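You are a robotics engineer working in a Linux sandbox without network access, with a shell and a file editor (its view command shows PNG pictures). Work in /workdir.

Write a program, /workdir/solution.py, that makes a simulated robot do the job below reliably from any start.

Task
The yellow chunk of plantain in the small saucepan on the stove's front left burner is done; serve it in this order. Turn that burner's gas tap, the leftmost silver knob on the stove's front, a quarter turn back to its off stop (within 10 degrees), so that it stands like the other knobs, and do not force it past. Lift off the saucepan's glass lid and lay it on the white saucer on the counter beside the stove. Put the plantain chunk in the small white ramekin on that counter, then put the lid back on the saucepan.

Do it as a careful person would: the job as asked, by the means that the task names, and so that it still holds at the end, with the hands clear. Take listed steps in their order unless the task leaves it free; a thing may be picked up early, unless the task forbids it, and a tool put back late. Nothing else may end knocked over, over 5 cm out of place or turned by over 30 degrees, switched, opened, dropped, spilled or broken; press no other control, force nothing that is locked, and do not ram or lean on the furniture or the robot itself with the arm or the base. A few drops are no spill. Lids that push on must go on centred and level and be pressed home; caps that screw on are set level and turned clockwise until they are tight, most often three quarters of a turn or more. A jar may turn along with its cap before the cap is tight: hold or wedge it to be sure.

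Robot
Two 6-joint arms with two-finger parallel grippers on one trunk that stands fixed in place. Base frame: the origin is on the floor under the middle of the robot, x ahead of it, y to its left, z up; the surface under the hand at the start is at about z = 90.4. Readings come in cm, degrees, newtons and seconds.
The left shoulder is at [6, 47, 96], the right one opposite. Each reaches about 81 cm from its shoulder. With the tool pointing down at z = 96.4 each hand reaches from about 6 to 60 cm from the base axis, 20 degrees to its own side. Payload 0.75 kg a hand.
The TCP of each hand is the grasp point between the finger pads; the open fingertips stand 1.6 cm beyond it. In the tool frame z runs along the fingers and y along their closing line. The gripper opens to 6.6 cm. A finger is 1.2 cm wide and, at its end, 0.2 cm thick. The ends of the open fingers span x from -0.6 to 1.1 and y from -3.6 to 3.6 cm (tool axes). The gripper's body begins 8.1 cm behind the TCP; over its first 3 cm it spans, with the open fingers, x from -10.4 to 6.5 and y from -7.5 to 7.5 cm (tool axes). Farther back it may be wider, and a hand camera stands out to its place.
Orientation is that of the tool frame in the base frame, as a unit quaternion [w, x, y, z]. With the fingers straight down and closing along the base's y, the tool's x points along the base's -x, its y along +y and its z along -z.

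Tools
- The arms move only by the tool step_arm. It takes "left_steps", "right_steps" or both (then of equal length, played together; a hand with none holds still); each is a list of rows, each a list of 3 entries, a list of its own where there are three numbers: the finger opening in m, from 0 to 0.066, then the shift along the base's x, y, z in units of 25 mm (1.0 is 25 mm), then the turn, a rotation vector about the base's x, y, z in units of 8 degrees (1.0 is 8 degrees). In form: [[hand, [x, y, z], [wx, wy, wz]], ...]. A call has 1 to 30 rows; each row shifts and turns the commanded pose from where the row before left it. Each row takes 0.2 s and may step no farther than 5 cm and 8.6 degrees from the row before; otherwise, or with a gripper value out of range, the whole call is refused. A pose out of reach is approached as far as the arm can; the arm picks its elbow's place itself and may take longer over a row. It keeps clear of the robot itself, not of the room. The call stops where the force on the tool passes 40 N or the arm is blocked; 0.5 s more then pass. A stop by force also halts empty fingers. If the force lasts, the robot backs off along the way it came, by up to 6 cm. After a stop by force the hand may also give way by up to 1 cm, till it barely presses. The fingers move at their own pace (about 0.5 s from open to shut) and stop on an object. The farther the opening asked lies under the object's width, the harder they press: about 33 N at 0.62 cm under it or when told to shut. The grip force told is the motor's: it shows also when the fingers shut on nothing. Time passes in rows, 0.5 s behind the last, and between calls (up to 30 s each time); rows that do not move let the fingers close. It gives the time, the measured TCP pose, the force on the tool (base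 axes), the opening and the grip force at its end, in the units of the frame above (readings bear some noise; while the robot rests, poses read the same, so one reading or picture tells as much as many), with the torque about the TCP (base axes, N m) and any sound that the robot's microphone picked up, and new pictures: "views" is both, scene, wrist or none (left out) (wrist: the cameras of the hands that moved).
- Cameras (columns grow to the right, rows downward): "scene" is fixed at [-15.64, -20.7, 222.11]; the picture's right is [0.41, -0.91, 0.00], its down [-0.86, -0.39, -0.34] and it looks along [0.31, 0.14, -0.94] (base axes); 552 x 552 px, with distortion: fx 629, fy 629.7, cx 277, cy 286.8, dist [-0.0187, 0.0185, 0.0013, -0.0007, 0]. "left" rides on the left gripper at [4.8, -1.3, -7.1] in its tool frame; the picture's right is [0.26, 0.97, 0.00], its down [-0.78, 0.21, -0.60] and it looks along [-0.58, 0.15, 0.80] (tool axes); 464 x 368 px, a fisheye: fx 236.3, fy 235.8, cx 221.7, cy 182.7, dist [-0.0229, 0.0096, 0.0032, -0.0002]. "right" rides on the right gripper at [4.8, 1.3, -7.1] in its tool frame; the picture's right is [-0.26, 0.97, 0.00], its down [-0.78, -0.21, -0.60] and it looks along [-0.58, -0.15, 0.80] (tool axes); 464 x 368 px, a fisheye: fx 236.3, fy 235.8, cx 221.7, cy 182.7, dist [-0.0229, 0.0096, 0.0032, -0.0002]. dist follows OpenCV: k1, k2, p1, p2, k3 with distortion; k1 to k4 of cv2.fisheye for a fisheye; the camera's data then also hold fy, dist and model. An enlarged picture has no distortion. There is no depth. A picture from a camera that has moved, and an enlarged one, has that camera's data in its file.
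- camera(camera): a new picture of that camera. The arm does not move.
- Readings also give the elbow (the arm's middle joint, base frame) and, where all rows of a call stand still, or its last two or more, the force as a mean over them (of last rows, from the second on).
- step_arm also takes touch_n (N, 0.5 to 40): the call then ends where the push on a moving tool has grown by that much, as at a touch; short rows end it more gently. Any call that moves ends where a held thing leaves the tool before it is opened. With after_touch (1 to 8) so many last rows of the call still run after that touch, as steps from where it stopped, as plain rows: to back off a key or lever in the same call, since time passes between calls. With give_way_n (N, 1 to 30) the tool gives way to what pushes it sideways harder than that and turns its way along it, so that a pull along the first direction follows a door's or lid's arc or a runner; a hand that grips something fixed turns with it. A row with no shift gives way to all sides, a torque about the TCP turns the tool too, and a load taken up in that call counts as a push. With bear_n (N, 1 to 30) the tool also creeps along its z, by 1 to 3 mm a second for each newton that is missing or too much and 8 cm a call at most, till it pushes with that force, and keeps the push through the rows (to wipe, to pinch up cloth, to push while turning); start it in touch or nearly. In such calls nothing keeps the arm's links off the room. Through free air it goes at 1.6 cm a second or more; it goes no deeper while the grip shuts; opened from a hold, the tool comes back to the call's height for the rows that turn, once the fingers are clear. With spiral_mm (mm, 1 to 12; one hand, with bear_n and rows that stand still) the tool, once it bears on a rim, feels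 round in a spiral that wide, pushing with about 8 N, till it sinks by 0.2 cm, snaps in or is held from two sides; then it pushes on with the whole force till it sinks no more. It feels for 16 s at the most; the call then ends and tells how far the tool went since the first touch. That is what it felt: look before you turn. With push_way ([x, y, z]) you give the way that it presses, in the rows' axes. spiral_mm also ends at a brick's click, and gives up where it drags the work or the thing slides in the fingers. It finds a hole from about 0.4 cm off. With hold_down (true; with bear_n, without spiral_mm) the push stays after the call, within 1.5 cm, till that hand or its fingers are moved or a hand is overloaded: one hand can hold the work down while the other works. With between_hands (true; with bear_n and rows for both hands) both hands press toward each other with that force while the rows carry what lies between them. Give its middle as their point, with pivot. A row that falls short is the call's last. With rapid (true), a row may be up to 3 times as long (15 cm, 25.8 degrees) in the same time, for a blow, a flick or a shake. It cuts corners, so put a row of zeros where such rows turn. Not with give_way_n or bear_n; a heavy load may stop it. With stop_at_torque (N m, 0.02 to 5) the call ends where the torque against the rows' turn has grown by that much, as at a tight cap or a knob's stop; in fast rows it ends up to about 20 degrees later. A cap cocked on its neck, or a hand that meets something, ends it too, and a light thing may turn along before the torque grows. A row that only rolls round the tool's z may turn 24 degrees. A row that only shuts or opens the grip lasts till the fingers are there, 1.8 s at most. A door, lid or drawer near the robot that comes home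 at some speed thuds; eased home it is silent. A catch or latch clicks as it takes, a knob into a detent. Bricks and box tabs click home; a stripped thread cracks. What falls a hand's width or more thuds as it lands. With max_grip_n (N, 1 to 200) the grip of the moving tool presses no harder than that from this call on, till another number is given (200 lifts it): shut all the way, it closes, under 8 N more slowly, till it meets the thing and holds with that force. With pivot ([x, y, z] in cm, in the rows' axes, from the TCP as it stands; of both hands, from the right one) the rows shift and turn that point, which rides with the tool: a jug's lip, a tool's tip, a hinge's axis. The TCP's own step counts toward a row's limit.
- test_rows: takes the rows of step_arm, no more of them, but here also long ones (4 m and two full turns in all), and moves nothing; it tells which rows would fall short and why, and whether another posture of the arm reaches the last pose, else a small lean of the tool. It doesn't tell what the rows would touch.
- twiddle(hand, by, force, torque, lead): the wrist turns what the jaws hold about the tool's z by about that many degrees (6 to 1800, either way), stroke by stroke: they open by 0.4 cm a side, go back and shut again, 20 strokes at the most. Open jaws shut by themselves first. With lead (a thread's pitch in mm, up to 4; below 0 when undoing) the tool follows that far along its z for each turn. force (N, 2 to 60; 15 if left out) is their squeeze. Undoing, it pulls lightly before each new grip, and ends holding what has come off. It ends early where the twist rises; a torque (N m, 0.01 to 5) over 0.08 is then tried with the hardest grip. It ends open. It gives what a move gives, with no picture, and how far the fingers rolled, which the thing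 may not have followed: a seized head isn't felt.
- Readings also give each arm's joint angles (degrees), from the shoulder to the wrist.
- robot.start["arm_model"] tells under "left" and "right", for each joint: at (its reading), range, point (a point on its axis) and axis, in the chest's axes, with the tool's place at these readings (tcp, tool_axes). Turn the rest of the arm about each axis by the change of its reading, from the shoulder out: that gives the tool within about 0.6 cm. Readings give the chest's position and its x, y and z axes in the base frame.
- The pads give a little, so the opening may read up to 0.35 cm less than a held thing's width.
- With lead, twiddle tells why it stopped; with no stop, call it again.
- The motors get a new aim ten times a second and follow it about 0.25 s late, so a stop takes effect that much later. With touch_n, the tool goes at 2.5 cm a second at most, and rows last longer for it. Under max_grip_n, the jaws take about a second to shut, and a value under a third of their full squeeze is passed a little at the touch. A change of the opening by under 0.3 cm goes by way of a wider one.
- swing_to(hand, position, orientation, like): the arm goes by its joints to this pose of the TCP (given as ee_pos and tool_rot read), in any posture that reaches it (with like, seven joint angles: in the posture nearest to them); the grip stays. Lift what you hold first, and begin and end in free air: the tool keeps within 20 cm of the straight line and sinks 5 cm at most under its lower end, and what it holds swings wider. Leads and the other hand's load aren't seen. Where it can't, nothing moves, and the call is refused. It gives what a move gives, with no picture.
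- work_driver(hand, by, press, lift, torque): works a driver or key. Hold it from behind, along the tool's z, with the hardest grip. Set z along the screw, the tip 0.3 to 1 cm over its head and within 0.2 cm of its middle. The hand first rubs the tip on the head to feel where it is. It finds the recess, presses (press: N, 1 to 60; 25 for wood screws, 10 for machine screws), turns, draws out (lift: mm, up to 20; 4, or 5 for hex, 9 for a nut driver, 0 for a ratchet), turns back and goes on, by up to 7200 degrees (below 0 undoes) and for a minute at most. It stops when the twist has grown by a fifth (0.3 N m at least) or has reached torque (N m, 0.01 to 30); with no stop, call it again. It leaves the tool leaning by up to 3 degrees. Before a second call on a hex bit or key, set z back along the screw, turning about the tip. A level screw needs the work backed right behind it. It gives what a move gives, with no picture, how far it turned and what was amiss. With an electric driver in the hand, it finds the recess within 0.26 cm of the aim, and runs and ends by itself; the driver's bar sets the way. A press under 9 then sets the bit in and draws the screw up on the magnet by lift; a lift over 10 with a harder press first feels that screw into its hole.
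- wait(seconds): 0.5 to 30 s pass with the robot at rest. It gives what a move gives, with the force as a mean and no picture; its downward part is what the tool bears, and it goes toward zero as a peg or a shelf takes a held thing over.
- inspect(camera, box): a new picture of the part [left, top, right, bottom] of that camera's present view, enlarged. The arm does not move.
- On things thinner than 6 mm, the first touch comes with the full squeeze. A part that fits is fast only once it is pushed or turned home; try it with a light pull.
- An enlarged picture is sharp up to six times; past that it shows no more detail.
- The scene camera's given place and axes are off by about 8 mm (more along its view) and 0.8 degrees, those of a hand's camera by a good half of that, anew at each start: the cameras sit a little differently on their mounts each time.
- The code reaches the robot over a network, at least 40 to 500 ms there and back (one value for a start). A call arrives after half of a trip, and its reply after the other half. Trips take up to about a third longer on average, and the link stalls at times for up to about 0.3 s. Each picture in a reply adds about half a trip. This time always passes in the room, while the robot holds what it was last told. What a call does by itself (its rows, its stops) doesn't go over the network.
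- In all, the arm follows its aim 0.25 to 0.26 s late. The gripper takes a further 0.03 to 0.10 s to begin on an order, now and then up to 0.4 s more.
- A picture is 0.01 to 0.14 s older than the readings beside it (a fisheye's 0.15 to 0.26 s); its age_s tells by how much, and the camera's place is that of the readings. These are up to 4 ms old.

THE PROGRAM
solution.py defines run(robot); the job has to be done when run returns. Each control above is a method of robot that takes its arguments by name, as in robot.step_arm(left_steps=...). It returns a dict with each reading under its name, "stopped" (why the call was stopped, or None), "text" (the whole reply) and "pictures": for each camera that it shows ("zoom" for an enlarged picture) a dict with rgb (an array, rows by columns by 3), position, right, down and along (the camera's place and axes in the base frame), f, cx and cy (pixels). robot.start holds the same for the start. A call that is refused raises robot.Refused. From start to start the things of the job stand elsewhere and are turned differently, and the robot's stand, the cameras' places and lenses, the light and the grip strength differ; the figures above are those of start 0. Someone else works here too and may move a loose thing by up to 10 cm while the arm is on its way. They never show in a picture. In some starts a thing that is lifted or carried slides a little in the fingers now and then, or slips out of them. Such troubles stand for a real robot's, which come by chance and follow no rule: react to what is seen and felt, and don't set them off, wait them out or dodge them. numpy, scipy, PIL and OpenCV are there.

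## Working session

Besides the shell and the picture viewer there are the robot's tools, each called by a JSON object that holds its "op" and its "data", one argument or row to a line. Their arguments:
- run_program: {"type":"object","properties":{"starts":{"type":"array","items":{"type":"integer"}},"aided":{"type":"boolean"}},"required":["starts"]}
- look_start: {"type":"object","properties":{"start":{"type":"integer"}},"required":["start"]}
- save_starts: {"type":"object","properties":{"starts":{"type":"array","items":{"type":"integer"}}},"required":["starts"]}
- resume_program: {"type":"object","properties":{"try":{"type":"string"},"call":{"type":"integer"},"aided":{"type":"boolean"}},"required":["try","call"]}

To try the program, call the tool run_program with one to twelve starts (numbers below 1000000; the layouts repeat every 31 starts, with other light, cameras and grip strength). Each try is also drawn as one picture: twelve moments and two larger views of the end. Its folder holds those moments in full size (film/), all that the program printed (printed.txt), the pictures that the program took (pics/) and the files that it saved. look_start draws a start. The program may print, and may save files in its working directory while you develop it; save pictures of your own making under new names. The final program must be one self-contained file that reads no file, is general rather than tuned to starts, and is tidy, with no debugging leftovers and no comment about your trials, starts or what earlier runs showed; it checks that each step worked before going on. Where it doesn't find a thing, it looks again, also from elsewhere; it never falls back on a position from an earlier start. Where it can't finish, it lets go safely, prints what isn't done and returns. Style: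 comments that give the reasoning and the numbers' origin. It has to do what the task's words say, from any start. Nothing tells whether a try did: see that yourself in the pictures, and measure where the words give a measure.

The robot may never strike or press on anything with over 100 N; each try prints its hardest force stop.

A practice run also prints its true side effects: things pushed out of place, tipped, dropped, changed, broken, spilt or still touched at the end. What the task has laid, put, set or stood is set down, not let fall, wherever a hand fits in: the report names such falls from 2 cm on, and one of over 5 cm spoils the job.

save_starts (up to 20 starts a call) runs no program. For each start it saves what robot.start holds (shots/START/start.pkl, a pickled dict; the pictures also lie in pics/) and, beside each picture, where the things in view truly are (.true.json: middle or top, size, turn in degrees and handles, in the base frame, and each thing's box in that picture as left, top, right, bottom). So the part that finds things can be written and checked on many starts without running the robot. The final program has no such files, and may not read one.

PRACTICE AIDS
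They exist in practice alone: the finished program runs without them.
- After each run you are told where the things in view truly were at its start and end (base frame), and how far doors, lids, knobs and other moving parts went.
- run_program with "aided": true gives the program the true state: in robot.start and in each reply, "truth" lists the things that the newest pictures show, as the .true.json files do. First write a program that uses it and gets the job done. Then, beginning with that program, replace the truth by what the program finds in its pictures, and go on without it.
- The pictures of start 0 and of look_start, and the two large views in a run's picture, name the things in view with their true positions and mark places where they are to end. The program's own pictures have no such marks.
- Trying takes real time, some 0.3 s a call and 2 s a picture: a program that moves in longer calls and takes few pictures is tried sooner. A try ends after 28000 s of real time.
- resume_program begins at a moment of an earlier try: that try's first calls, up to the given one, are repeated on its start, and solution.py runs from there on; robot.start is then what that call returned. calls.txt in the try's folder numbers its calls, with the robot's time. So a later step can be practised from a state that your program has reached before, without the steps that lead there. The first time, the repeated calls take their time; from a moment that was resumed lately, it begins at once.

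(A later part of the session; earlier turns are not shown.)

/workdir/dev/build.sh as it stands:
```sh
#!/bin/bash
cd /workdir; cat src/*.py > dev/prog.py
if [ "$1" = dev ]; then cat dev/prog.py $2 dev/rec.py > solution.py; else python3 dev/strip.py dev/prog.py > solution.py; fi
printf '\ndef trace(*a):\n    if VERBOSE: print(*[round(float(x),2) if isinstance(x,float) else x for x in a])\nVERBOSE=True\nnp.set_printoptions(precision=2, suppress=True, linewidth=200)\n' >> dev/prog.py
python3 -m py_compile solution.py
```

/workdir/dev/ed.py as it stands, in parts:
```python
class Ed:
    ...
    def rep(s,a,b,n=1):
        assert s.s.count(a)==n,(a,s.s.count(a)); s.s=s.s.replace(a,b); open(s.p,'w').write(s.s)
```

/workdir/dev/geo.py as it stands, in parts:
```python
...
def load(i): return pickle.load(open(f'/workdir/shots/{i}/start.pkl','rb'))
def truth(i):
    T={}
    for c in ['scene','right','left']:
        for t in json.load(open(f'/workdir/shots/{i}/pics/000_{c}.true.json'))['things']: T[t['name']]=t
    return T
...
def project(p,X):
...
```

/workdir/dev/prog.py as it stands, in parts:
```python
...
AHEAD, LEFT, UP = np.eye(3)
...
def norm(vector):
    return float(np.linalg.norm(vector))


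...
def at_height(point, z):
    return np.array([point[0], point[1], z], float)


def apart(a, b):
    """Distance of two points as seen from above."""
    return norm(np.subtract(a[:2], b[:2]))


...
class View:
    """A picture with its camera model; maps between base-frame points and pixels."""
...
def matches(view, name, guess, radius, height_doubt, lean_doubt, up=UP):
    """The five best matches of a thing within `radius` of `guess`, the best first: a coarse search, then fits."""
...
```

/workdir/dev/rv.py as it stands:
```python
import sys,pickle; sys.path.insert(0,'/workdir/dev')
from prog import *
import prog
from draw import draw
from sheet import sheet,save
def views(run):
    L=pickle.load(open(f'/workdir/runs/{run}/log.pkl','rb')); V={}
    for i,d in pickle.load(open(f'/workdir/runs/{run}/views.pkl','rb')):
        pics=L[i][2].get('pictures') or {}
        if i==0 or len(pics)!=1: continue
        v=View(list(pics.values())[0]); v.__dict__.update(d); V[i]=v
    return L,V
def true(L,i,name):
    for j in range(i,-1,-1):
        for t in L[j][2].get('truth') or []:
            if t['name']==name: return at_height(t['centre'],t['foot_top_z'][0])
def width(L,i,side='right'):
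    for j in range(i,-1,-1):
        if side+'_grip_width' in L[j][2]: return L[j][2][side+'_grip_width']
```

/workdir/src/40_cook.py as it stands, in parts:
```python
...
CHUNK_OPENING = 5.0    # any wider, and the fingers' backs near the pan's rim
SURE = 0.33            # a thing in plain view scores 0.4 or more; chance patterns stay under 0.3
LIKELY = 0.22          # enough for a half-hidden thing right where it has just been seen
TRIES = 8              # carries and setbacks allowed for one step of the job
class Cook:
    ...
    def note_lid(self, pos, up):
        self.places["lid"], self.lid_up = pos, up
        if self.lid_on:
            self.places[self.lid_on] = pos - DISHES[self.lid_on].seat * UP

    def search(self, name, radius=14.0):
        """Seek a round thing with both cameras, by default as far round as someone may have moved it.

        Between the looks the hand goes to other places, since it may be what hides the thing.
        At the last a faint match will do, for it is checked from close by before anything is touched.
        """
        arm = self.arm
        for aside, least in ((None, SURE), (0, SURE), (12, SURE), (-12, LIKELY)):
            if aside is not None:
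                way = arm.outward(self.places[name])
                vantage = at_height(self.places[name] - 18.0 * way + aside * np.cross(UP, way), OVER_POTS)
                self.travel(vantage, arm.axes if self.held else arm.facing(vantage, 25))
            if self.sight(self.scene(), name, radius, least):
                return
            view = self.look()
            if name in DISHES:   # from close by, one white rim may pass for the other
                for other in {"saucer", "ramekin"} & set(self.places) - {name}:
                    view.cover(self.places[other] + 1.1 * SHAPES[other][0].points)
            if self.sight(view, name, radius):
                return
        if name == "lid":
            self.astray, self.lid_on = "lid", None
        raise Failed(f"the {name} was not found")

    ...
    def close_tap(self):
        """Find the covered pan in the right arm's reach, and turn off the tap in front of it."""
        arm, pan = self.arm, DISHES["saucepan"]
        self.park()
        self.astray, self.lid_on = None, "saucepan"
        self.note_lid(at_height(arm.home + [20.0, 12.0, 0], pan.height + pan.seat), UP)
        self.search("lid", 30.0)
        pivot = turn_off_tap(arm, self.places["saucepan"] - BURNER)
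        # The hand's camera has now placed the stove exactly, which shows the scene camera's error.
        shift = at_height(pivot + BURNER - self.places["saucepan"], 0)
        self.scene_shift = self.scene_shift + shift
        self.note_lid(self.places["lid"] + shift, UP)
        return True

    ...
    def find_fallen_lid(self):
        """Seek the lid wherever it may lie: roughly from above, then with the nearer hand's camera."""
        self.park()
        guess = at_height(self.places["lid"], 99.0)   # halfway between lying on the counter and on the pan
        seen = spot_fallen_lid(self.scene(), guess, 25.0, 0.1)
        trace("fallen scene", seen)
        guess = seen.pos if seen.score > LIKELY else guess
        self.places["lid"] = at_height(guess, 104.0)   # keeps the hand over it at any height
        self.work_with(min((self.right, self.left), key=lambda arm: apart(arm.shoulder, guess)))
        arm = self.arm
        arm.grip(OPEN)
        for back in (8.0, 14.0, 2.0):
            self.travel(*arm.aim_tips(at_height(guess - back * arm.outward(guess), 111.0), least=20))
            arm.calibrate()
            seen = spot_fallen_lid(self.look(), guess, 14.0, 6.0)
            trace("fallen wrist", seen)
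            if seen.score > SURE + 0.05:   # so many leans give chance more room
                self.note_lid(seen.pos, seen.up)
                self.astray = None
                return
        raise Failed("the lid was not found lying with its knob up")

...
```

```bash
cd /workdir && cat src/20_arm.py src/30_tap.py; cat dev/t11.py; cat dev/geo.py | head -60; cat dev/sum.py; cat dev/strip.py
```

```text
# ---------------------------------------------------------------- arm

FULL_STRETCH = 59.7   # wrist from shoulder; upper arm and forearm make 60.6 cm
LEAST_TILT = 4        # degrees off straight down; there the lopsided fingers stand most evenly in the pan
MOST_TILT = 56        # any flatter, and the hand's camera hangs as low as the dishes


class Arm:
    """One arm with its camera.

    Places are kept in this arm's own readings, so its errors of place cancel out.
    `skew` turns the tool's read axes into its true ones. It is learnt from the pictures
    and kept in the tool frame, since most of it is a roll of the wrist.
    """

    def __init__(self, robot, side):
        self.robot, self.side, self.reading = robot, side, robot.start
        self.shoulder = np.array(robot.start["chest position"]) + robot.start["arm_model"][side]["point"][1]
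        self.home = self.pos
        self.opening = OPEN
        self.skew = np.eye(3)
        view = View(robot.start["pictures"][side])
        self.mount_pos = self.read_axes.T @ (view.pos - self.pos)
        self.mount_axes = self.read_axes.T @ view.axes
        self.calibrated = False

    @property
    def pos(self):
        return np.array(self.reading[self.side + "_ee_pos"])

    @property
    def read_axes(self):
        return from_quat(self.reading[self.side + "_tool_rot"])

    @property
    def axes(self):
        return self.read_axes @ self.skew

    @property
    def width(self):
        return self.reading[self.side + "_grip_width"]

    def outward(self, point):
        """The level direction from the shoulder to a point."""
        return unit(at_height(point - self.shoulder, 0))

    def facing(self, point, tilt):
        """Tool axes that lean by `tilt` in the upright plane through the shoulder and `point`."""
        x, y, _ = self.outward(point)
        return slanted(tilt, np.degrees(np.arctan2(y, x)))

    def stretch(self, pos, axes):
        """How far the wrist is from the shoulder in a pose."""
        return norm(pos - HAND_LENGTH * axes[:, 2] - self.shoulder)

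    def in_reach(self, pos, axes):
        """`pos`, drawn level toward the shoulder as far as the wrist's reach asks.

        Near full stretch the joints' friction reads as almost the 40 N that stop a move.
        So the last 3 cm are used only where the hand is tilted far already.
        """
        reach = np.interp(tilt_of(-axes[:, 2]), (20, 45), (56.5, 59.0))
        wrist = pos - HAND_LENGTH * axes[:, 2] - self.shoulder
        excess = norm(wrist[:2]) - np.sqrt(max(reach ** 2 - wrist[2] ** 2, 0))
        return pos - max(excess, 0) * unit(at_height(wrist, 0))

    def reaches(self, pos, axes):
        return apart(pos, self.in_reach(pos, axes)) == 0

    def tilt_for(self, *points):
        """The least tilt at which the TCP reaches all the points; else infinity."""
        return next((tilt for tilt in range(LEAST_TILT, MOST_TILT + 1)
                     if all(self.reaches(point, self.facing(point, tilt)) for point in points)), np.inf)

    def aim_tips(self, tips, least=LEAST_TILT, lean=0.0, roll=0.0):
        """The pose that puts the fingertips at a point, tilted by `least` or as much more as the reach asks.

        The hand also leans sideways by `lean`, and is rolled about its fingers by `roll`.
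        """
        for tilt in range(least, MOST_TILT + 1):
            axes = rot(lean * self.outward(tips)) @ self.facing(tips, tilt) @ rot(roll * UP)
            if self.reaches(tips - axes @ TIP, axes):
                break
        return self.in_reach(tips - axes @ TIP, axes), axes

    def learn_skew(self, turn):
        """Take in that the hand is truly turned by `turn` (base axes) from where it was believed."""
        self.skew = self.read_axes.T @ rot(turn) @ self.axes

    def level_by(self, sighting):
        """Learn the skew from a thing known to be level; returns where it then is."""
        turn = leaning(sighting.up).T
        self.learn_skew(rotvec(turn))
        return self.pos + turn @ (sighting.pos - self.pos)

    def play(self, shifts, turns, **options):
        """Play rows (cm, degrees); returns why they were stopped, or None."""
        rows = [[self.opening / 100, (np.asarray(s) / 2.5).tolist(), (np.asarray(t) / 8).tolist()]
                for s, t in zip(shifts, turns)]
        for first in range(0, len(rows), 30):
            self.reading = self.robot.step_arm(**{self.side + "_steps": rows[first:first + 30]}, **options)
            if self.reading["stopped"]:
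                return self.reading["stopped"]
        return None

    def shift(self, shift, turn=(0, 0, 0), pace=2.5, **options):
        """Move by a given amount, at most `pace` cm and three times as many degrees a row, easing in and out."""
        count = max(1, int(np.ceil(max(norm(shift) / pace, norm(turn) / min(3 * pace, 7.5)))))
        share = np.ones(count) if count < 3 else np.r_[0.4, np.ones(count - 1), 0.5, 0.2]
        share = share[:, None] / share.sum()
        return self.play(share * np.asarray(shift), share * np.asarray(turn), **options)

    def go(self, pos, axes=None, pace=2.5, within=None):
        """Move through free air to a true pose; with `within` (cm), take out the lag of the soft joints."""
        axes = self.axes if axes is None else axes
        for _ in range(4 if within else 1):
            stopped = self.shift(pos - self.pos, rotvec(axes @ self.axes.T), pace)
            if stopped:
                raise Failed(f"the {self.side} arm was stopped: {stopped}")
            if not within or (norm(pos - self.pos) < within and norm(rotvec(axes @ self.axes.T)) < 1.2):
                break

    def close_in(self, pos, axes=None, pace=0.5):
        """The last stretch, where the fingers may meet something: one move and one small correction.

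        Repeated corrections would wind the soft joints up against whatever they touch.
        Returns whether the way was free.
        """
        turn = np.zeros(3) if axes is None else rotvec(axes @ self.axes.T)
        if self.shift(pos - self.pos, turn, pace):
            return False
        miss = pos - self.pos
        if norm(miss) > 0.2 and self.shift(miss * min(1.0, 0.35 / norm(miss)), pace=pace):
            return False
        return norm(pos - self.pos) < 0.8

    def grip(self, opening, **options):
        """Set the opening and wait for the fingers; returns the width they reach."""
        self.opening = float(np.clip(opening, 0, OPEN))
        self.play(np.zeros((3, 3)), np.zeros((3, 3)), **options)
        return self.width

    def lower(self, rows):
        """Let the hand sink, for so many rows' time and 8 cm at most, till its load rests on something."""
        self.play(np.zeros((rows, 3)), np.zeros((rows, 3)), bear_n=2, push_way=[0, 0, -1])

    def rise(self, height):
        """Draw the hand straight up.

        Drawn back along its fingers instead, it would first move level, until the joints' friction
        is taken up, and drag what it has just let go of.
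        """
        self.shift(min(height, 4.0) * UP, pace=1.0)
        if height > 4.0:
            self.go(self.in_reach(self.pos + (height - 3.0) * UP, self.axes), pace=1.5)

    def look(self):
        """A picture of the hand camera, placed by the readings, the found mount and the skew."""
        view = View(self.robot.camera(camera=self.side)["pictures"][self.side])
        view.tcp = self.pos
        view.pos, view.axes = self.pos + self.axes @ self.mount_pos, self.axes @ self.mount_axes
        view.free = cv2.circle(0 * view.free, tuple(int(c) for c in view.centre), 245, 1, -1)   # the lens's image circle
        for side in (-1, 1):
            view.cover(self.pos + finger_body(self.width, side) @ self.axes.T)
        return view

    def calibrate(self):
        """Find the camera's true place on the hand from the open fingers; needs a light background."""
        if not self.calibrated:
            box = [100, 60, 340, 300]   # holds both fingertips wherever the camera sits
            view = View(self.robot.inspect(camera=self.side, box=box)["pictures"]["zoom"])
            view.pos, view.axes = self.mount_pos, self.mount_axes
            shift, share = fit_mount(view, self.width)
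            trace("mount", self.side, shift, share)
            if share > 0.6:
                self.mount_pos, self.calibrated = self.mount_pos + shift, True
        return self.calibrated


# ---------------------------------------------------------------- gas tap

# The stove's front panel leans back 10 degrees. Columns: out of it, to the left, up along it.
PANEL = np.array([[-0.985, 0, 0.174], [0, 1, 0], [0.174, 0, 0.985]]).T
PANEL_OUT = PANEL[:, 0]
# Measured sizes of the stove, from the point where the tap's axis meets the panel (PANEL axes).
TAP_HEIGHT = 85.2                             # that point above the floor
POINTER = np.array([2.55, 0.0, 1.32])         # middle of a knob's red mark when it is off
NEXT_KNOB = np.array([0.0, -7.5, 0.0])        # the knob to its right
SPARK = np.array([0.4, 6.4, -0.17])           # middle of the black spark button
BAR_DEPTH = 1.8    # fingertips here lie between the skirt (0.8) and the bar's face (2.55)
TAP_TILT = 40      # any flatter and the hand nears the robot's own deck, 2 cm under the knobs


def red_marks(view):
    """Middle and direction of each red pointer.

    Its redness is 0.4 or more even when blurred; the counter's brown specks have more green than blue.
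    """
    r, g, b = np.moveaxis(view.smooth, 2, 0)
    mask = (r - np.maximum(g, b) > 0.28 * (view.grey + 10)) & (np.abs(g - b) < 0.3 * (r - g))
    marks = []
    for blob in blobs(mask, 4):
        spread, ways = np.linalg.eigh(np.cov(blob.T))
        if spread[1] > 2.5 * spread[0]:
            marks.append((blob.mean(0), ways[:, 1], len(blob)))
    return sorted(marks, key=lambda mark: -mark[2])[:10]


def dark_spots(view):
    """Middles of compact dark spots with a light surround."""
    surround = cv2.morphologyEx(view.grey, cv2.MORPH_CLOSE, np.ones((37, 37)))   # wider than the button ever looks
    return [blob.mean(0) for blob in blobs(view.grey < 0.5 * surround, 30)
            if len(blob) > 0.6 * np.prod(np.ptp(blob, axis=0) + 1) and np.linalg.cond(np.cov(blob.T)) < 3]


def tap_landmarks(pivot, angle):
    """The tap's pointer, a point just beyond it, the spark button and the next knob's pointer."""
    turn = rot([-angle, 0, 0])
    return pivot + np.array([turn @ POINTER, turn @ (POINTER + 0.1 * UP), SPARK, POINTER + NEXT_KNOB]) @ PANEL.T


def see_tap(arm, pivot=None, angle=90.0, doubt=3.0):
    """Fit the tap's place and angle, and the hand's skew, to the pointers and the spark button.

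    The tap is the knob between the button and the next knob. `doubt` (cm) is how far
    `pivot` may be off; once it is small, a finger may hide one of the two neighbours.
    Returns (pivot, angle) or None.
    """
    view = arm.look()
    marks, spots = red_marks(view), dark_spots(view)
    skew = rotvec(arm.axes @ arm.read_axes.T)
    best_cost, best = 14.0, None
    for mark, way, _ in marks:
        guess = pivot
        if pivot is None:
            guess = view.on_level(mark, TAP_HEIGHT + 0.4) - tap_landmarks(np.zeros(3), angle)[0]
        expected = view.project(tap_landmarks(guess, angle))
        leeway = 3.0 * view.scale(guess)   # under half the distance between knobs
        if norm(expected[0] - mark) > leeway * max(1.0, doubt):
            continue
        expected += mark - expected[0]
        hidden = [None] if doubt < 1 else []
        for spot, other in itertools.product([s for s in spots if norm(s - expected[2]) < leeway] + hidden,
                                             [m for m, _, _ in marks if norm(m - expected[3]) < leeway] + hidden):
            pairs = [(i, pixel) for i, pixel in ((0, mark), (2, spot), (3, other)) if pixel is not None]
            if len(pairs) < 2:
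                continue

            def misfit(x):
                # Each term is divided by its expected error, in pixels, degrees or cm.
                pixels = view.turned(x[3:6]).project(tap_landmarks(x[:3], x[6]))
                along = unit(pixels[1] - pixels[0])
                return np.r_[np.ravel([pixels[i] - pixel for i, pixel in pairs]) / 0.6,
                             np.degrees(along[0] * way[1] - along[1] * way[0]) / 2.5,
                             (x[:3] - guess) / doubt, x[2] - TAP_HEIGHT,
                             (x[3:6] + skew) / 4.0, x[3:6] / (1.0 + 2 * doubt), (x[6] - angle) / 45]

            fit = least_squares(misfit, np.r_[guess, 0, 0, 0, angle])
            cost = fit.cost + 6 * (3 - len(pairs))
            if cost < best_cost:
                best_cost, best = cost, fit.x
    trace("tap", best, best_cost, len(marks), len(spots))
    if best is None:
        return None
    arm.learn_skew(best[3:6])
    return best[:3], best[6]


def tap_pose(pivot, tips, roll=0.0, back=0.0):
    """TCP and axes that put the fingertips at `tips` (PANEL axes), all turned by `roll` about the tap's axis."""
    turn = rot(roll * PANEL_OUT)
    axes = turn @ slanted(TAP_TILT)
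    return pivot + turn @ PANEL @ tips - axes @ (TIP + [0, 0, back]), axes


def find_tap(arm, guess):
    """Look at the stove's front from well back, at the guessed place and to both sides, then from closer by."""
    arm.grip(OPEN)
    arm.go(at_height(arm.pos, max(arm.pos[2], 110.0)))
    arm.go(at_height(tap_pose(guess, [BAR_DEPTH, 0, 0], back=13.0)[0], 110.0), slanted(25))
    for sideways in (0, 6, -6, 14):
        arm.go(*tap_pose(guess, [BAR_DEPTH, sideways, 0], back=13.0))   # the guess may be 5 cm off
        seen = see_tap(arm)
        if seen:
            break
    else:
        raise Failed("the gas tap was not found")
    pivot, angle = seen
    for back in (8.0, 6.0, 10.0):
        arm.go(*tap_pose(pivot, [BAR_DEPTH, 0, 0], back=back))
        if arm.calibrate():
            seen = see_tap(arm, pivot, angle, 2.0)
            if seen:
                return seen
    raise Failed("the gas tap was not recognised from close by")


def reach_tap(arm, pivot, angle, tips, roll):
    """Bring the fingertips to `tips`, checking by sight on the way. Returns the pivot and whether they got there."""
    for back in (3.5, 1.8):
        arm.go(*tap_pose(pivot, tips, roll, back), pace=1.5, within=0.3)
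        pivot, angle = see_tap(arm, pivot, angle, 0.5) or (pivot, angle)
    return pivot, arm.close_in(*tap_pose(pivot, tips, roll))


def tip_tap(arm, pivot, angle):
    """Press the bar's right end down with shut fingers, which turns the tap by about 60 degrees.

    A pinch on the level bar would need the hand on its side, where the deck is in the way.
    """
    tips = rot([90 - angle, 0, 0]) @ [BAR_DEPTH, -1.4, 1.6]   # 0.7 clear of the bar, 0.7 in from its end
    arm.grip(0)
    pivot, there = reach_tap(arm, pivot, angle, tips, 0)
    if there:
        stroke = tap_pose(pivot, [BAR_DEPTH - 0.1, -1.3, -0.7])[0] - arm.pos
        arm.shift(stroke, pace=0.3)
        arm.shift(PANEL @ [0.3, -0.4, 0.3], pace=0.5)   # off the bar before drawing back
    arm.shift(-5.0 * arm.axes[:, 2], pace=1.0)
    return pivot


def twist_tap(arm, pivot, angle):
    """Pinch the bar's upper half and swing the hand about the tap's axis until the bar stands upright."""
    roll = float(np.clip(angle, 0, 35))   # farther round, the hand's side nears the deck
    arm.grip(3.4)
    tips = rot([roll - angle, 0, 0]) @ [BAR_DEPTH + 0.1, 0, 0.9]   # near the axis the narrow tips get no leverage
    pivot, there = reach_tap(arm, pivot, angle, tips, roll)
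    trace("there", there, arm.pos - tap_pose(pivot, tips, roll)[0], arm.width)
    if there and 0.5 < arm.grip(0, max_grip_n=15) < 2.0:   # the bar is 0.9 thick
        # 8 degrees more are 0.2 cm at the fingertips. That takes up the play of the
        # soft joints, and leaves the stop with less than a light finger's push.
        arm.shift(np.zeros(3), -(roll + 8) * PANEL_OUT, pace=1.0, pivot=(pivot - arm.pos).tolist())
        arm.shift(0.5 * PANEL_OUT, pace=0.3)   # a fingertip resting on the skirt would drag it round as it opens
    trace("twist", arm.width)
    arm.grip(3.0)
    arm.shift(-5.0 * arm.axes[:, 2], pace=1.0)
    return pivot


def turn_off_tap(arm, guess):
    """Turn the tap off and see that it is; returns where its axis meets the panel."""
    pivot, angle = find_tap(arm, guess)
    for _ in range(6):
        if angle < 5:   # half of the 10 degrees allowed; the sight is good to about 2
            break
        pivot = (tip_tap if angle > 55 else twist_tap)(arm, pivot, angle)
        expected = 35.0 if angle > 55 else 0.0
        arm.grip(OPEN)
        for back in (5.0, 8.0, 6.5):
            arm.go(*tap_pose(pivot, [BAR_DEPTH, 0, 0], back=back))
            seen = see_tap(arm, pivot, expected, 0.5)
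            if seen:
                pivot, angle = seen
                break
        else:
            raise Failed("the gas tap could not be seen after turning it")
    arm.go(*tap_pose(pivot, [BAR_DEPTH, 0, 0], back=12.0))
    arm.go(at_height(arm.pos, 112.0), slanted(25))
    if angle > 9:
        raise Failed(f"the gas tap still stands at {angle:.0f} degrees")
    return pivot


# lid fit on the hard recorded cases + stock on all saved starts
from t4 import *
import geo
for run,i in (('012_start11',41),('012_start11',48),('012_start11',50)):
    L,V=views(run); t=np.array(tr(L,i,'saucepan lid')['centre'])+1.95*UP; t0=time.time()
    s=matches(V[i],'lid',t+[-1,-0.3,-0.8],3.0,0.7,4.0)[0]; print(i,s.pos-t,np.degrees(s.up[:2]),'%.2f %.1fs'%(s.score,time.time()-t0))
for run,i in (('012_start11',97),('012_start3',161),('012_start5',78),('012_start5',109)):
    L,V=views(run); v=V[i]; v.free[:]=cv2.circle(0*v.free,tuple(int(c) for c in v.centre),245,1,-1); t0=time.time()
    s=matches(v,'lid',v.tcp,0.8,0.5,4.0)[0]; print(i,s.pos-v.tcp,np.degrees(s.up[:2]),'%.2f %.1fs'%(s.score,time.time()-t0),tr(L,i,'saucepan lid')['tilt'])
R=[]
for i in range(40):
    v=View(geo.load(i)['pictures']['scene']); T=geo.truth(i); T=T if isinstance(T,dict) else {t['name']:t for t in T}
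    t0=time.time(); lid=matches(v,'lid',np.array([55,0,104.95]),45,0.1,2.0)[0]; e=lid.pos-np.array(T['saucepan lid']['centre']); row=[lid.score,norm(e[:2])]
    for n,z in (('saucer',91.7),('ramekin',94.85)):
        s=matches(v,n,at_height(lid.pos+[7,35,0],z),32,0.1,1.2)[0]; row+=[s.score,norm((s.pos-np.array(T[n]['centre'])-e)[:2])]
    R.append(row+[time.time()-t0])
R=np.array(R); print('min',R.min(0)); print('med',np.median(R,0)); print('max',R.max(0)); print(np.sort(R[:,[0,2,4]],0)[:4].T, np.sort(R[:,[3,5]],0)[-4:].T)
import numpy as np, cv2, pickle, json
from scipy.spatial.transform import Rotation as Rot
def load(i): return pickle.load(open(f'/workdir/shots/{i}/start.pkl','rb'))
def truth(i):
    T={}
    for c in ['scene','right','left']:
        for t in json.load(open(f'/workdir/shots/{i}/pics/000_{c}.true.json'))['things']: T[t['name']]=t
    return T
def axes(p):
    R=np.array([p['right'],p['down'],p['along']],float).T
    u,_,v=np.linalg.svd(R); return u@v
def project(p,X):
    X=np.asarray(X,float); c=(X-np.asarray(p['position']))@axes(p)
    f=p['f'];fy=p.get('fy',f);d=p.get('dist')
    if p.get('model')=='fisheye':
        r=np.hypot(c[...,0],c[...,1])+1e-12;t=np.arctan2(r,c[...,2]);t2=t*t
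        s=t*(1+t2*(d[0]+t2*(d[1]+t2*(d[2]+t2*d[3]))))/r
        x,y=c[...,0]*s,c[...,1]*s
    else:
        x,y=c[...,0]/c[...,2],c[...,1]/c[...,2]
        if d is not None:
            r2=x*x+y*y;k=1+r2*(d[0]+r2*(d[1]+r2*d[4]))
            x,y=x*k+2*d[2]*x*y+d[3]*(r2+2*x*x),y*k+d[2]*(r2+2*y*y)+2*d[3]*x*y
    return np.stack([p['cx']+f*x,p['cy']+fy*y],-1)
def ray(p,uv):
    uv=np.asarray(uv,float);f=p['f'];fy=p.get('fy',f);d=p.get('dist')
    x=(uv[...,0]-p['cx'])/f;y=(uv[...,1]-p['cy'])/fy
    if p.get('model')=='fisheye':
        rd=np.hypot(x,y)+1e-12;t=rd.copy()
        for _ in range(8):
            t2=t*t;t=rd/(1+t2*(d[0]+t2*(d[1]+t2*(d[2]+t2*d[3]))))
        c=np.stack([x/rd*np.sin(t),y/rd*np.sin(t),np.cos(t)],-1)
    else:
        if d is not None:
            x0,y0=x,y
            for _ in range(8):
                r2=x*x+y*y;k=1+r2*(d[0]+r2*(d[1]+r2*d[4]))
                x,y=(x0-2*d[2]*x*y-d[3]*(r2+2*x*x))/k,(y0-d[2]*(r2+2*y*y)-2*d[3]*x*y)/k
        c=np.stack([x,y,np.ones_like(x)],-1);c/=np.linalg.norm(c,axis=-1,keepdims=True)
    return c@axes(p).T
def tri(obs):
    A=np.zeros((3,3));b=np.zeros(3)
    for o,r in obs:
        M=np.eye(3)-np.outer(r,r);A+=M;b+=M@o
    X=np.linalg.solve(A,b)
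    return X,[round(float(np.linalg.norm(np.cross(X-o,r))),2) for o,r in obs]
def onz(p,uv,z):
    r=ray(p,uv);o=np.asarray(p['position']);return o+r*((z-o[2])/r[...,2])[...,None]
def quat(q): return Rot.from_quat([q[1],q[2],q[3],q[0]]).as_matrix()
# summary of aided runs: truth of the tap per call, and key trace lines
import sys,glob,os,re,pickle,numpy as np
for d in sorted(glob.glob(f'/workdir/runs/{sys.argv[1]}_start*'),key=os.path.getmtime):
    print('==',os.path.basename(d),open(d+'/printed.txt').read().strip()[:300])
    L=pickle.load(open(d+'/log.pkl','rb')); seq=[]
    for i,(n,k,r,who) in enumerate(L):
        t=[t for t in (r.get('truth') or []) if t['name']=='front left burner knob']
        if t and (not seq or abs(seq[-1][1]-t[0]['now'])>0.5): seq.append((i,t[0]['now'],'>'.join(w for w in who.split('>') if w in('tip_tap','twist_tap','grip','close_in'))))
    print(' tap:',' '.join(f'{i}:{a:.0f}({w})' for i,a,w in seq))
    pat=sys.argv[2] if len(sys.argv)>2 else 'SETBACK|STOP|SOUND|EXC|laid|served|at chunk|at ramekin|fallen|FAULT'
    for l in open(d+'/trace.txt'):
        if re.search(pat,l): print(' ',l.rstrip()[:170])
import ast,sys
src=open(sys.argv[1]).read(); tree=ast.parse(src); kill=set()
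for n in ast.walk(tree):
    if isinstance(n,ast.Expr) and isinstance(n.value,ast.Call) and getattr(n.value.func,'id','')=='trace':
        kill|=set(range(n.lineno,n.end_lineno+1))
out=''.join(l for i,l in enumerate(src.splitlines(True),1) if i not in kill)
out=out.replace("        there = arm.close_in(pos, axes)\n","        arm.close_in(pos, axes)\n")
assert 'trace' not in out
sys.stdout.write(out)
```

```bash
cd /workdir && cat > dev/t12.py <<'EOF'
from t4 import *
import geo
rows=[]
for i in range(100):
    s=geo.load(i); T=geo.truth(i)
    sh=np.array(s["chest position"])+s["arm_model"]["right"]["point"][1]
    rows.append(np.r_[sh, np.array(T['saucepan lid']['centre'])-sh])
R=np.array(rows); print(R.min(0),R.max(0))
print(sorted(geo.truth(0)))
for n in sorted(set().union(*[geo.truth(i) for i in range(100)])):
    P=np.array([np.array(geo.truth(i)[n].get('centre') or geo.truth(i)[n].get('top'))-np.array(geo.truth(i)['saucepan lid']['centre']) for i in range(100) if n in geo.truth(i) and (geo.truth(i)[n].get('centre') or geo.truth(i)[n].get('top'))])
    if len(P): print(n,len(P),P.min(0),P.max(0))
EOF
dev/build.sh dev && cd dev && python3 t12.py; cat t4.py
```

```text
[  5.97 -47.03  95.98  37.48   6.18   6.97] [  6.02 -46.98  96.03  47.52  26.23   7.02]
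['back left burner knob', 'back right burner knob', 'fried plantain chunk', 'front left burner knob', 'front right burner knob', 'oven knob', 'ramekin', 'saucepan', 'saucepan lid', 'saucer', 'spark button', 'stew pot', 'stew pot lid', 'tall pot', 'tall pot lid']
back left burner knob 100 [-15.4  -4.1 -17.6] [-15.4  -4.1 -17.6]
back right burner knob 94 [-15.4 -24.  -17.6] [-15.4 -24.  -17.6]
fried plantain chunk 100 [ 0.   0.  -7.7] [ 0.   0.  -7.7]
front left burner knob 100 [-15.4   3.4 -17.6] [-15.4   3.4 -17.6]
front right burner knob 50 [-15.4 -31.8 -17.6] [-15.4 -31.8 -17.6]
gas valve 36 [-23.5 -40.   13.8] [-23.5 -40.   13.8]
oven knob 100 [-15.4 -14.2 -17.6] [-15.4 -14.2 -17.6]
ramekin 100 [ -9.7  22.  -10.5] [ -4.1  36.3 -10.5]
saucepan 100 [-2.4 -5.9 -5.5] [-2.4 -5.9 -5.5]
saucepan lid 100 [0. 0. 0.] [0. 0. 0.]
saucer 100 [  7.1  22.2 -12.1] [ 14.3  35.2 -12.1]
spark button 100 [-15.    9.8 -17.9] [-15.    9.8 -17.9]
stew pot 67 [  4.  -28.2  -5.3] [  4.  -28.2  -5.3]
stew pot lid 97 [  4.  -28.2   1.3] [  4.  -28.2   1.3]
tall pot 45 [25.  -1.  -3.4] [25.  -1.  -3.4]
tall pot lid 68 [25. -1.  5.] [25. -1.  5.]
white mug 1 [27.9 68.6 34.2] [27.9 68.6 34.2]
# relative error of target vs held lid, against truth
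from rv import *
import re,time
prog.VERBOSE=False
def tr(L,i,name):
    for j in range(i,-1,-1):
        for t in L[j][2].get('truth') or []:
            if t['name']==name: return t
def foot(L,i,name):
    t=tr(L,i,name)
    if name=='saucepan':
        return None
    return at_height(t['centre'],t['foot_top_z'][0])
if __name__=='__main__':
    L,V=views('011_start0')
    for n in ('saucepan','saucepan lid'): print(tr(L,0,n)); print(tr(L,124,n))
    for run in ('011_start0','011_start22','011_start9'):
        L,V=views(run); T=open(f'../runs/{run}/trace.txt').read()
        pan=at_height(tr(L,0,'saucepan lid')['centre'],100.3)
        for m in re.finditer(r'#(\d+) held \[(.*?)\].*\n#\d+ sight (\w+) \[(.*?)\]',T):
            i=int(m[1]); name=m[3]; v=V[i]
            side='left' if 'left'==L[i][1].get('camera') else 'right'
            tl=tr(L,i,'saucepan lid'); tl=at_height(tl['centre'],tl['centre'][2]-2.75)
            tt=pan if name=='saucepan' else foot(L,i,name)
            g=np.array(m[4].split(),float)
            free=v.free.copy(); v.free[:]=cv2.circle(0*v.free,tuple(int(c) for c in v.centre),245,1,-1)
            lid=spot(v,'lid',v.tcp-4.65*UP,1.0,0.6,5.0); v.free=free
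            s=spot(v,name,lid.pos+tt-tl+[0.5,0.5,0],3.0,0.5,1.0)
            print(run,i,name,'rel true',tt-tl,'err',s.pos-lid.pos-(tt-tl),'lean',np.degrees(s.up[:2]),'%.2f'%s.score,'abs',s.pos-tt)
```

```bash
cd /workdir && python3 - <<'EOF'
import sys; sys.path.insert(0,'dev')
from ed import Ed
e=Ed('src/40_cook.py')
e.rep('''        self.note_lid(at_height(arm.home + [20.0, 12.0, 0], pan.height + pan.seat), UP)
        self.search("lid", 30.0)
''','''        self.note_lid(at_height(arm.shoulder + [42.0, 16.0, 0], pan.height + pan.seat), UP)   # mid-reach
        self.search("lid", 28.0)
''')
EOF
cat dev/ed.py; grep -n "mid-reach" src/40_cook.py
dev/build.sh dev; cat > dev/t13.py <<'EOF'
from t4 import *
import geo
from multiprocessing import Pool
def one(i):
    s=geo.load(i); v=View(s['pictures']['scene']); T=geo.truth(i)
    sh=np.array(s["chest position"])+s["arm_model"]["right"]["point"][1]
    t0=time.time(); M=matches(v,'lid',at_height(sh+[42,16,0],104.95),28,0.1,2.0); lid=M[0]; e=lid.pos-np.array(T['saucepan lid']['centre'])
    other=max([m.score for m in M if apart(m.pos,lid.pos)>4],default=0)
    row=[i,lid.score,norm(e[:2]),other]
    for n,z in (('saucer',91.7),('ramekin',94.85)):
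        M=matches(v,n,at_height(lid.pos+[4,33,0],z),28,0.1,1.2); s=M[0]
        row+=[s.score,norm((s.pos-np.array(T[n]['centre'])-e)[:2]),max([m.score for m in M if apart(m.pos,s.pos)>4],default=0)]
    return row+[time.time()-t0]
if __name__=='__main__':
    R=np.array(Pool(4).map(one,range(100)))
    print('min',R.min(0)); print('med',np.median(R,0)); print('max',R.max(0))
    for c in (1,4,7): print(R[np.argsort(R[:,c])[:4]])
    for c in (2,5,8): print(R[np.argsort(-R[:,c])[:3]])
EOF
nproc; cd dev; OMP_NUM_THREADS=1 python3 t13.py
```

```text
class Ed:
    def __init__(s,p): s.p='/workdir/'+p; s.s=open(s.p).read()
    def rep(s,a,b,n=1):
        assert s.s.count(a)==n,(a,s.s.count(a)); s.s=s.s.replace(a,b); open(s.p,'w').write(s.s)
185:        self.note_lid(at_height(arm.shoulder + [42.0, 16.0, 0], pan.height + pan.seat), UP)   # mid-reach
2
min [ 0.    0.35  0.04  0.    0.41  0.07 -0.07  0.33  0.06  0.12  1.45]
med [49.5   0.58  1.28  0.22  0.69  0.41  0.    0.64  0.38  0.2   3.2 ]
max [99.    0.66  4.36  0.34  0.81  1.15  0.14  0.83  1.02  0.29  3.55]
[[25.    0.35  3.19  0.34  0.68  1.15  0.    0.73  0.8   0.28  3.08]
 [41.    0.39  1.69  0.29  0.73  0.36  0.12  0.68  0.32  0.22  3.29]
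 [31.    0.39  0.21  0.17  0.73  0.36  0.02  0.59  0.31  0.2   3.36]
 [47.    0.39  0.77  0.2   0.7   0.36  0.    0.77  0.14  0.23  3.17]]
[[48.    0.6   1.89  0.24  0.41  0.14  0.    0.49  0.43  0.19  3.41]
 [52.    0.51  1.11  0.25  0.46  1.06  0.08  0.49  0.81  0.19  3.3 ]
 [11.    0.66  1.47  0.2   0.48  0.71  0.09  0.6   0.26  0.17  3.32]
 [59.    0.65  1.01  0.32  0.5   0.64 -0.02  0.45  0.55  0.21  3.27]]
[[50.    0.65  1.31  0.29  0.53  0.88  0.    0.33  0.81  0.19  3.24]
 [22.    0.6   1.41  0.17  0.56  0.82  0.    0.35  0.73  0.26  3.27]
 [92.    0.6   0.57  0.28  0.52  0.73  0.03  0.38  0.46  0.12  2.29]
 [79.    0.48  1.99  0.23  0.52  0.91  0.    0.38  0.54  0.16  3.2 ]]
[[35.    0.62  4.36  0.13  0.71  0.18  0.02  0.78  0.5   0.22  3.38]
 [ 8.    0.63  3.36  0.25  0.58  0.42  0.    0.55  0.59  0.14  3.01]
 [66.    0.6   3.26  0.11  0.7   1.06  0.11  0.67  0.67  0.24  3.44]]
[[25.    0.35  3.19  0.34  0.68  1.15  0.    0.73  0.8   0.28  3.08]
 [86.    0.64  0.42  0.3   0.74  1.1  -0.    0.67  1.02  0.17  1.8 ]
 [66.    0.6   3.26  0.11  0.7   1.06  0.11  0.67  0.67  0.24  3.44]]
[[86.    0.64  0.42  0.3   0.74  1.1  -0.    0.67  1.02  0.17  1.8 ]
 [19.    0.61  2.5   0.18  0.74  0.91  0.04  0.55  0.93  0.22  3.27]
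 [28.    0.6   1.71  0.3   0.69  0.19  0.    0.52  0.88  0.23  3.18]]
```

```bash
cd /workdir/dev && cat > t14.py <<'EOF'
from t4 import *
import geo
ims=[]
for i in (25,41,31,47,50,22):
    s=geo.load(i); v=View(s['pictures']['scene']); T=geo.truth(i)
    sh=np.array(s["chest position"])+s["arm_model"]["right"]["point"][1]
    M=matches(v,'lid',at_height(sh+[42,16,0],104.95),28,0.1,2.0)
    print(i,[(m.pos-T['saucepan lid']['centre']).round(1).tolist()+[round(m.score,2)] for m in M])
    im=v.rgb.copy()
    for k,m in enumerate(M):
        p=v.project(m.pos); cv2.putText(im,str(k),(int(p[0])+3,int(p[1])),0,0.4,(255,0,0),1)
    c=v.project(np.array(T['saucepan lid']['centre'])+[0,5,0]).astype(int)
    im=cv2.copyMakeBorder(im,200,200,200,200,0)[c[1]+200-130:c[1]+200+130,c[0]+200-200:c[0]+200+200]
    ims.append(cv2.resize(im,None,fx=1.5,fy=1.5,interpolation=cv2.INTER_CUBIC))
cv2.imwrite('/tmp/a.png',np.vstack([np.hstack(ims[k:k+2]) for k in (0,2,4)])[...,::-1])
EOF
python3 t14.py
```

```text
25 [[-2.2, 2.3, 2.0, np.float64(0.35)], [26.6, 0.1, 2.0, np.float64(0.34)], [9.9, -25.7, 1.9, np.float64(0.18)], [7.4, -26.9, 1.9, np.float64(0.17)], [6.7, -27.5, 1.9, np.float64(0.16)]]
41 [[-0.9, 1.4, 1.9, np.float64(0.39)], [5.4, 25.5, 2.0, np.float64(0.29)], [27.4, -1.6, 2.0, np.float64(0.26)], [4.3, 26.2, 2.0, np.float64(0.2)], [-15.2, 24.6, 1.9, np.float64(0.12)]]
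31 [[-0.2, 0.0, 2.0, np.float64(0.39)], [24.6, 0.3, 2.0, np.float64(0.17)], [8.1, 24.8, 2.0, np.float64(0.16)], [5.4, -25.8, 2.0, np.float64(0.14)], [23.2, -1.6, 1.9, np.float64(0.13)]]
47 [[0.1, -0.8, 2.0, np.float64(0.39)], [29.5, -3.2, 2.0, np.float64(0.2)], [-9.0, -5.1, 1.9, np.float64(0.11)], [9.2, -29.8, 1.9, np.float64(0.09)], [-20.8, -16.1, 2.0, np.float64(0.07)]]
50 [[1.2, -0.6, 2.0, np.float64(0.65)], [1.1, -0.5, 2.0, np.float64(0.5)], [31.3, -4.4, 2.0, np.float64(0.29)], [2.1, -1.4, 1.9, np.float64(0.26)], [2.3, -0.7, 2.0, np.float64(0.25)]]
22 [[1.1, -0.8, 2.0, np.float64(0.6)], [1.0, -0.7, 2.0, np.float64(0.47)], [2.3, -0.9, 2.0, np.float64(0.26)], [7.4, -27.6, 2.0, np.float64(0.17)], [6.8, -27.2, 2.0, np.float64(0.15)]]
```

View /tmp/a.png

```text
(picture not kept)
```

```bash
cd /workdir && python3 - <<'EOF'
import sys; sys.path.insert(0,'dev')
from ed import Ed
e=Ed('src/40_cook.py')
if 'self.search("lid", 28.0)' in e.s:
    e.rep('''        self.search("lid", 28.0)
''','''        self.search("lid", 18.0)
''')
    e.rep('''SURE = 0.33            # a thing in plain view scores 0.4 or more; chance patterns stay under 0.3
''','''PLAIN = 0.4            # a thing in plain view scores this or more; another pot's lid up to 0.35
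SURE = 0.33            # chance patterns stay under 0.3
''')
    e.rep("((None, SURE), (0, SURE)","((None, PLAIN), (0, SURE)")
    e.rep("if seen.score > SURE + 0.05:   # so many leans","if seen.score > SURE + 0.05:   # so many leans")
EOF
grep -n "PLAIN\|18.0" src/40_cook.py; dev/build.sh dev
```

```text
14:PLAIN = 0.4            # a thing in plain view scores this or more; another pot's lid up to 0.35
105:        for aside, least in ((None, PLAIN), (0, SURE), (12, SURE), (-12, LIKELY)):
108:                vantage = at_height(self.places[name] - 18.0 * way + aside * np.cross(UP, way), OVER_POTS)
187:        self.search("lid", 18.0)
```

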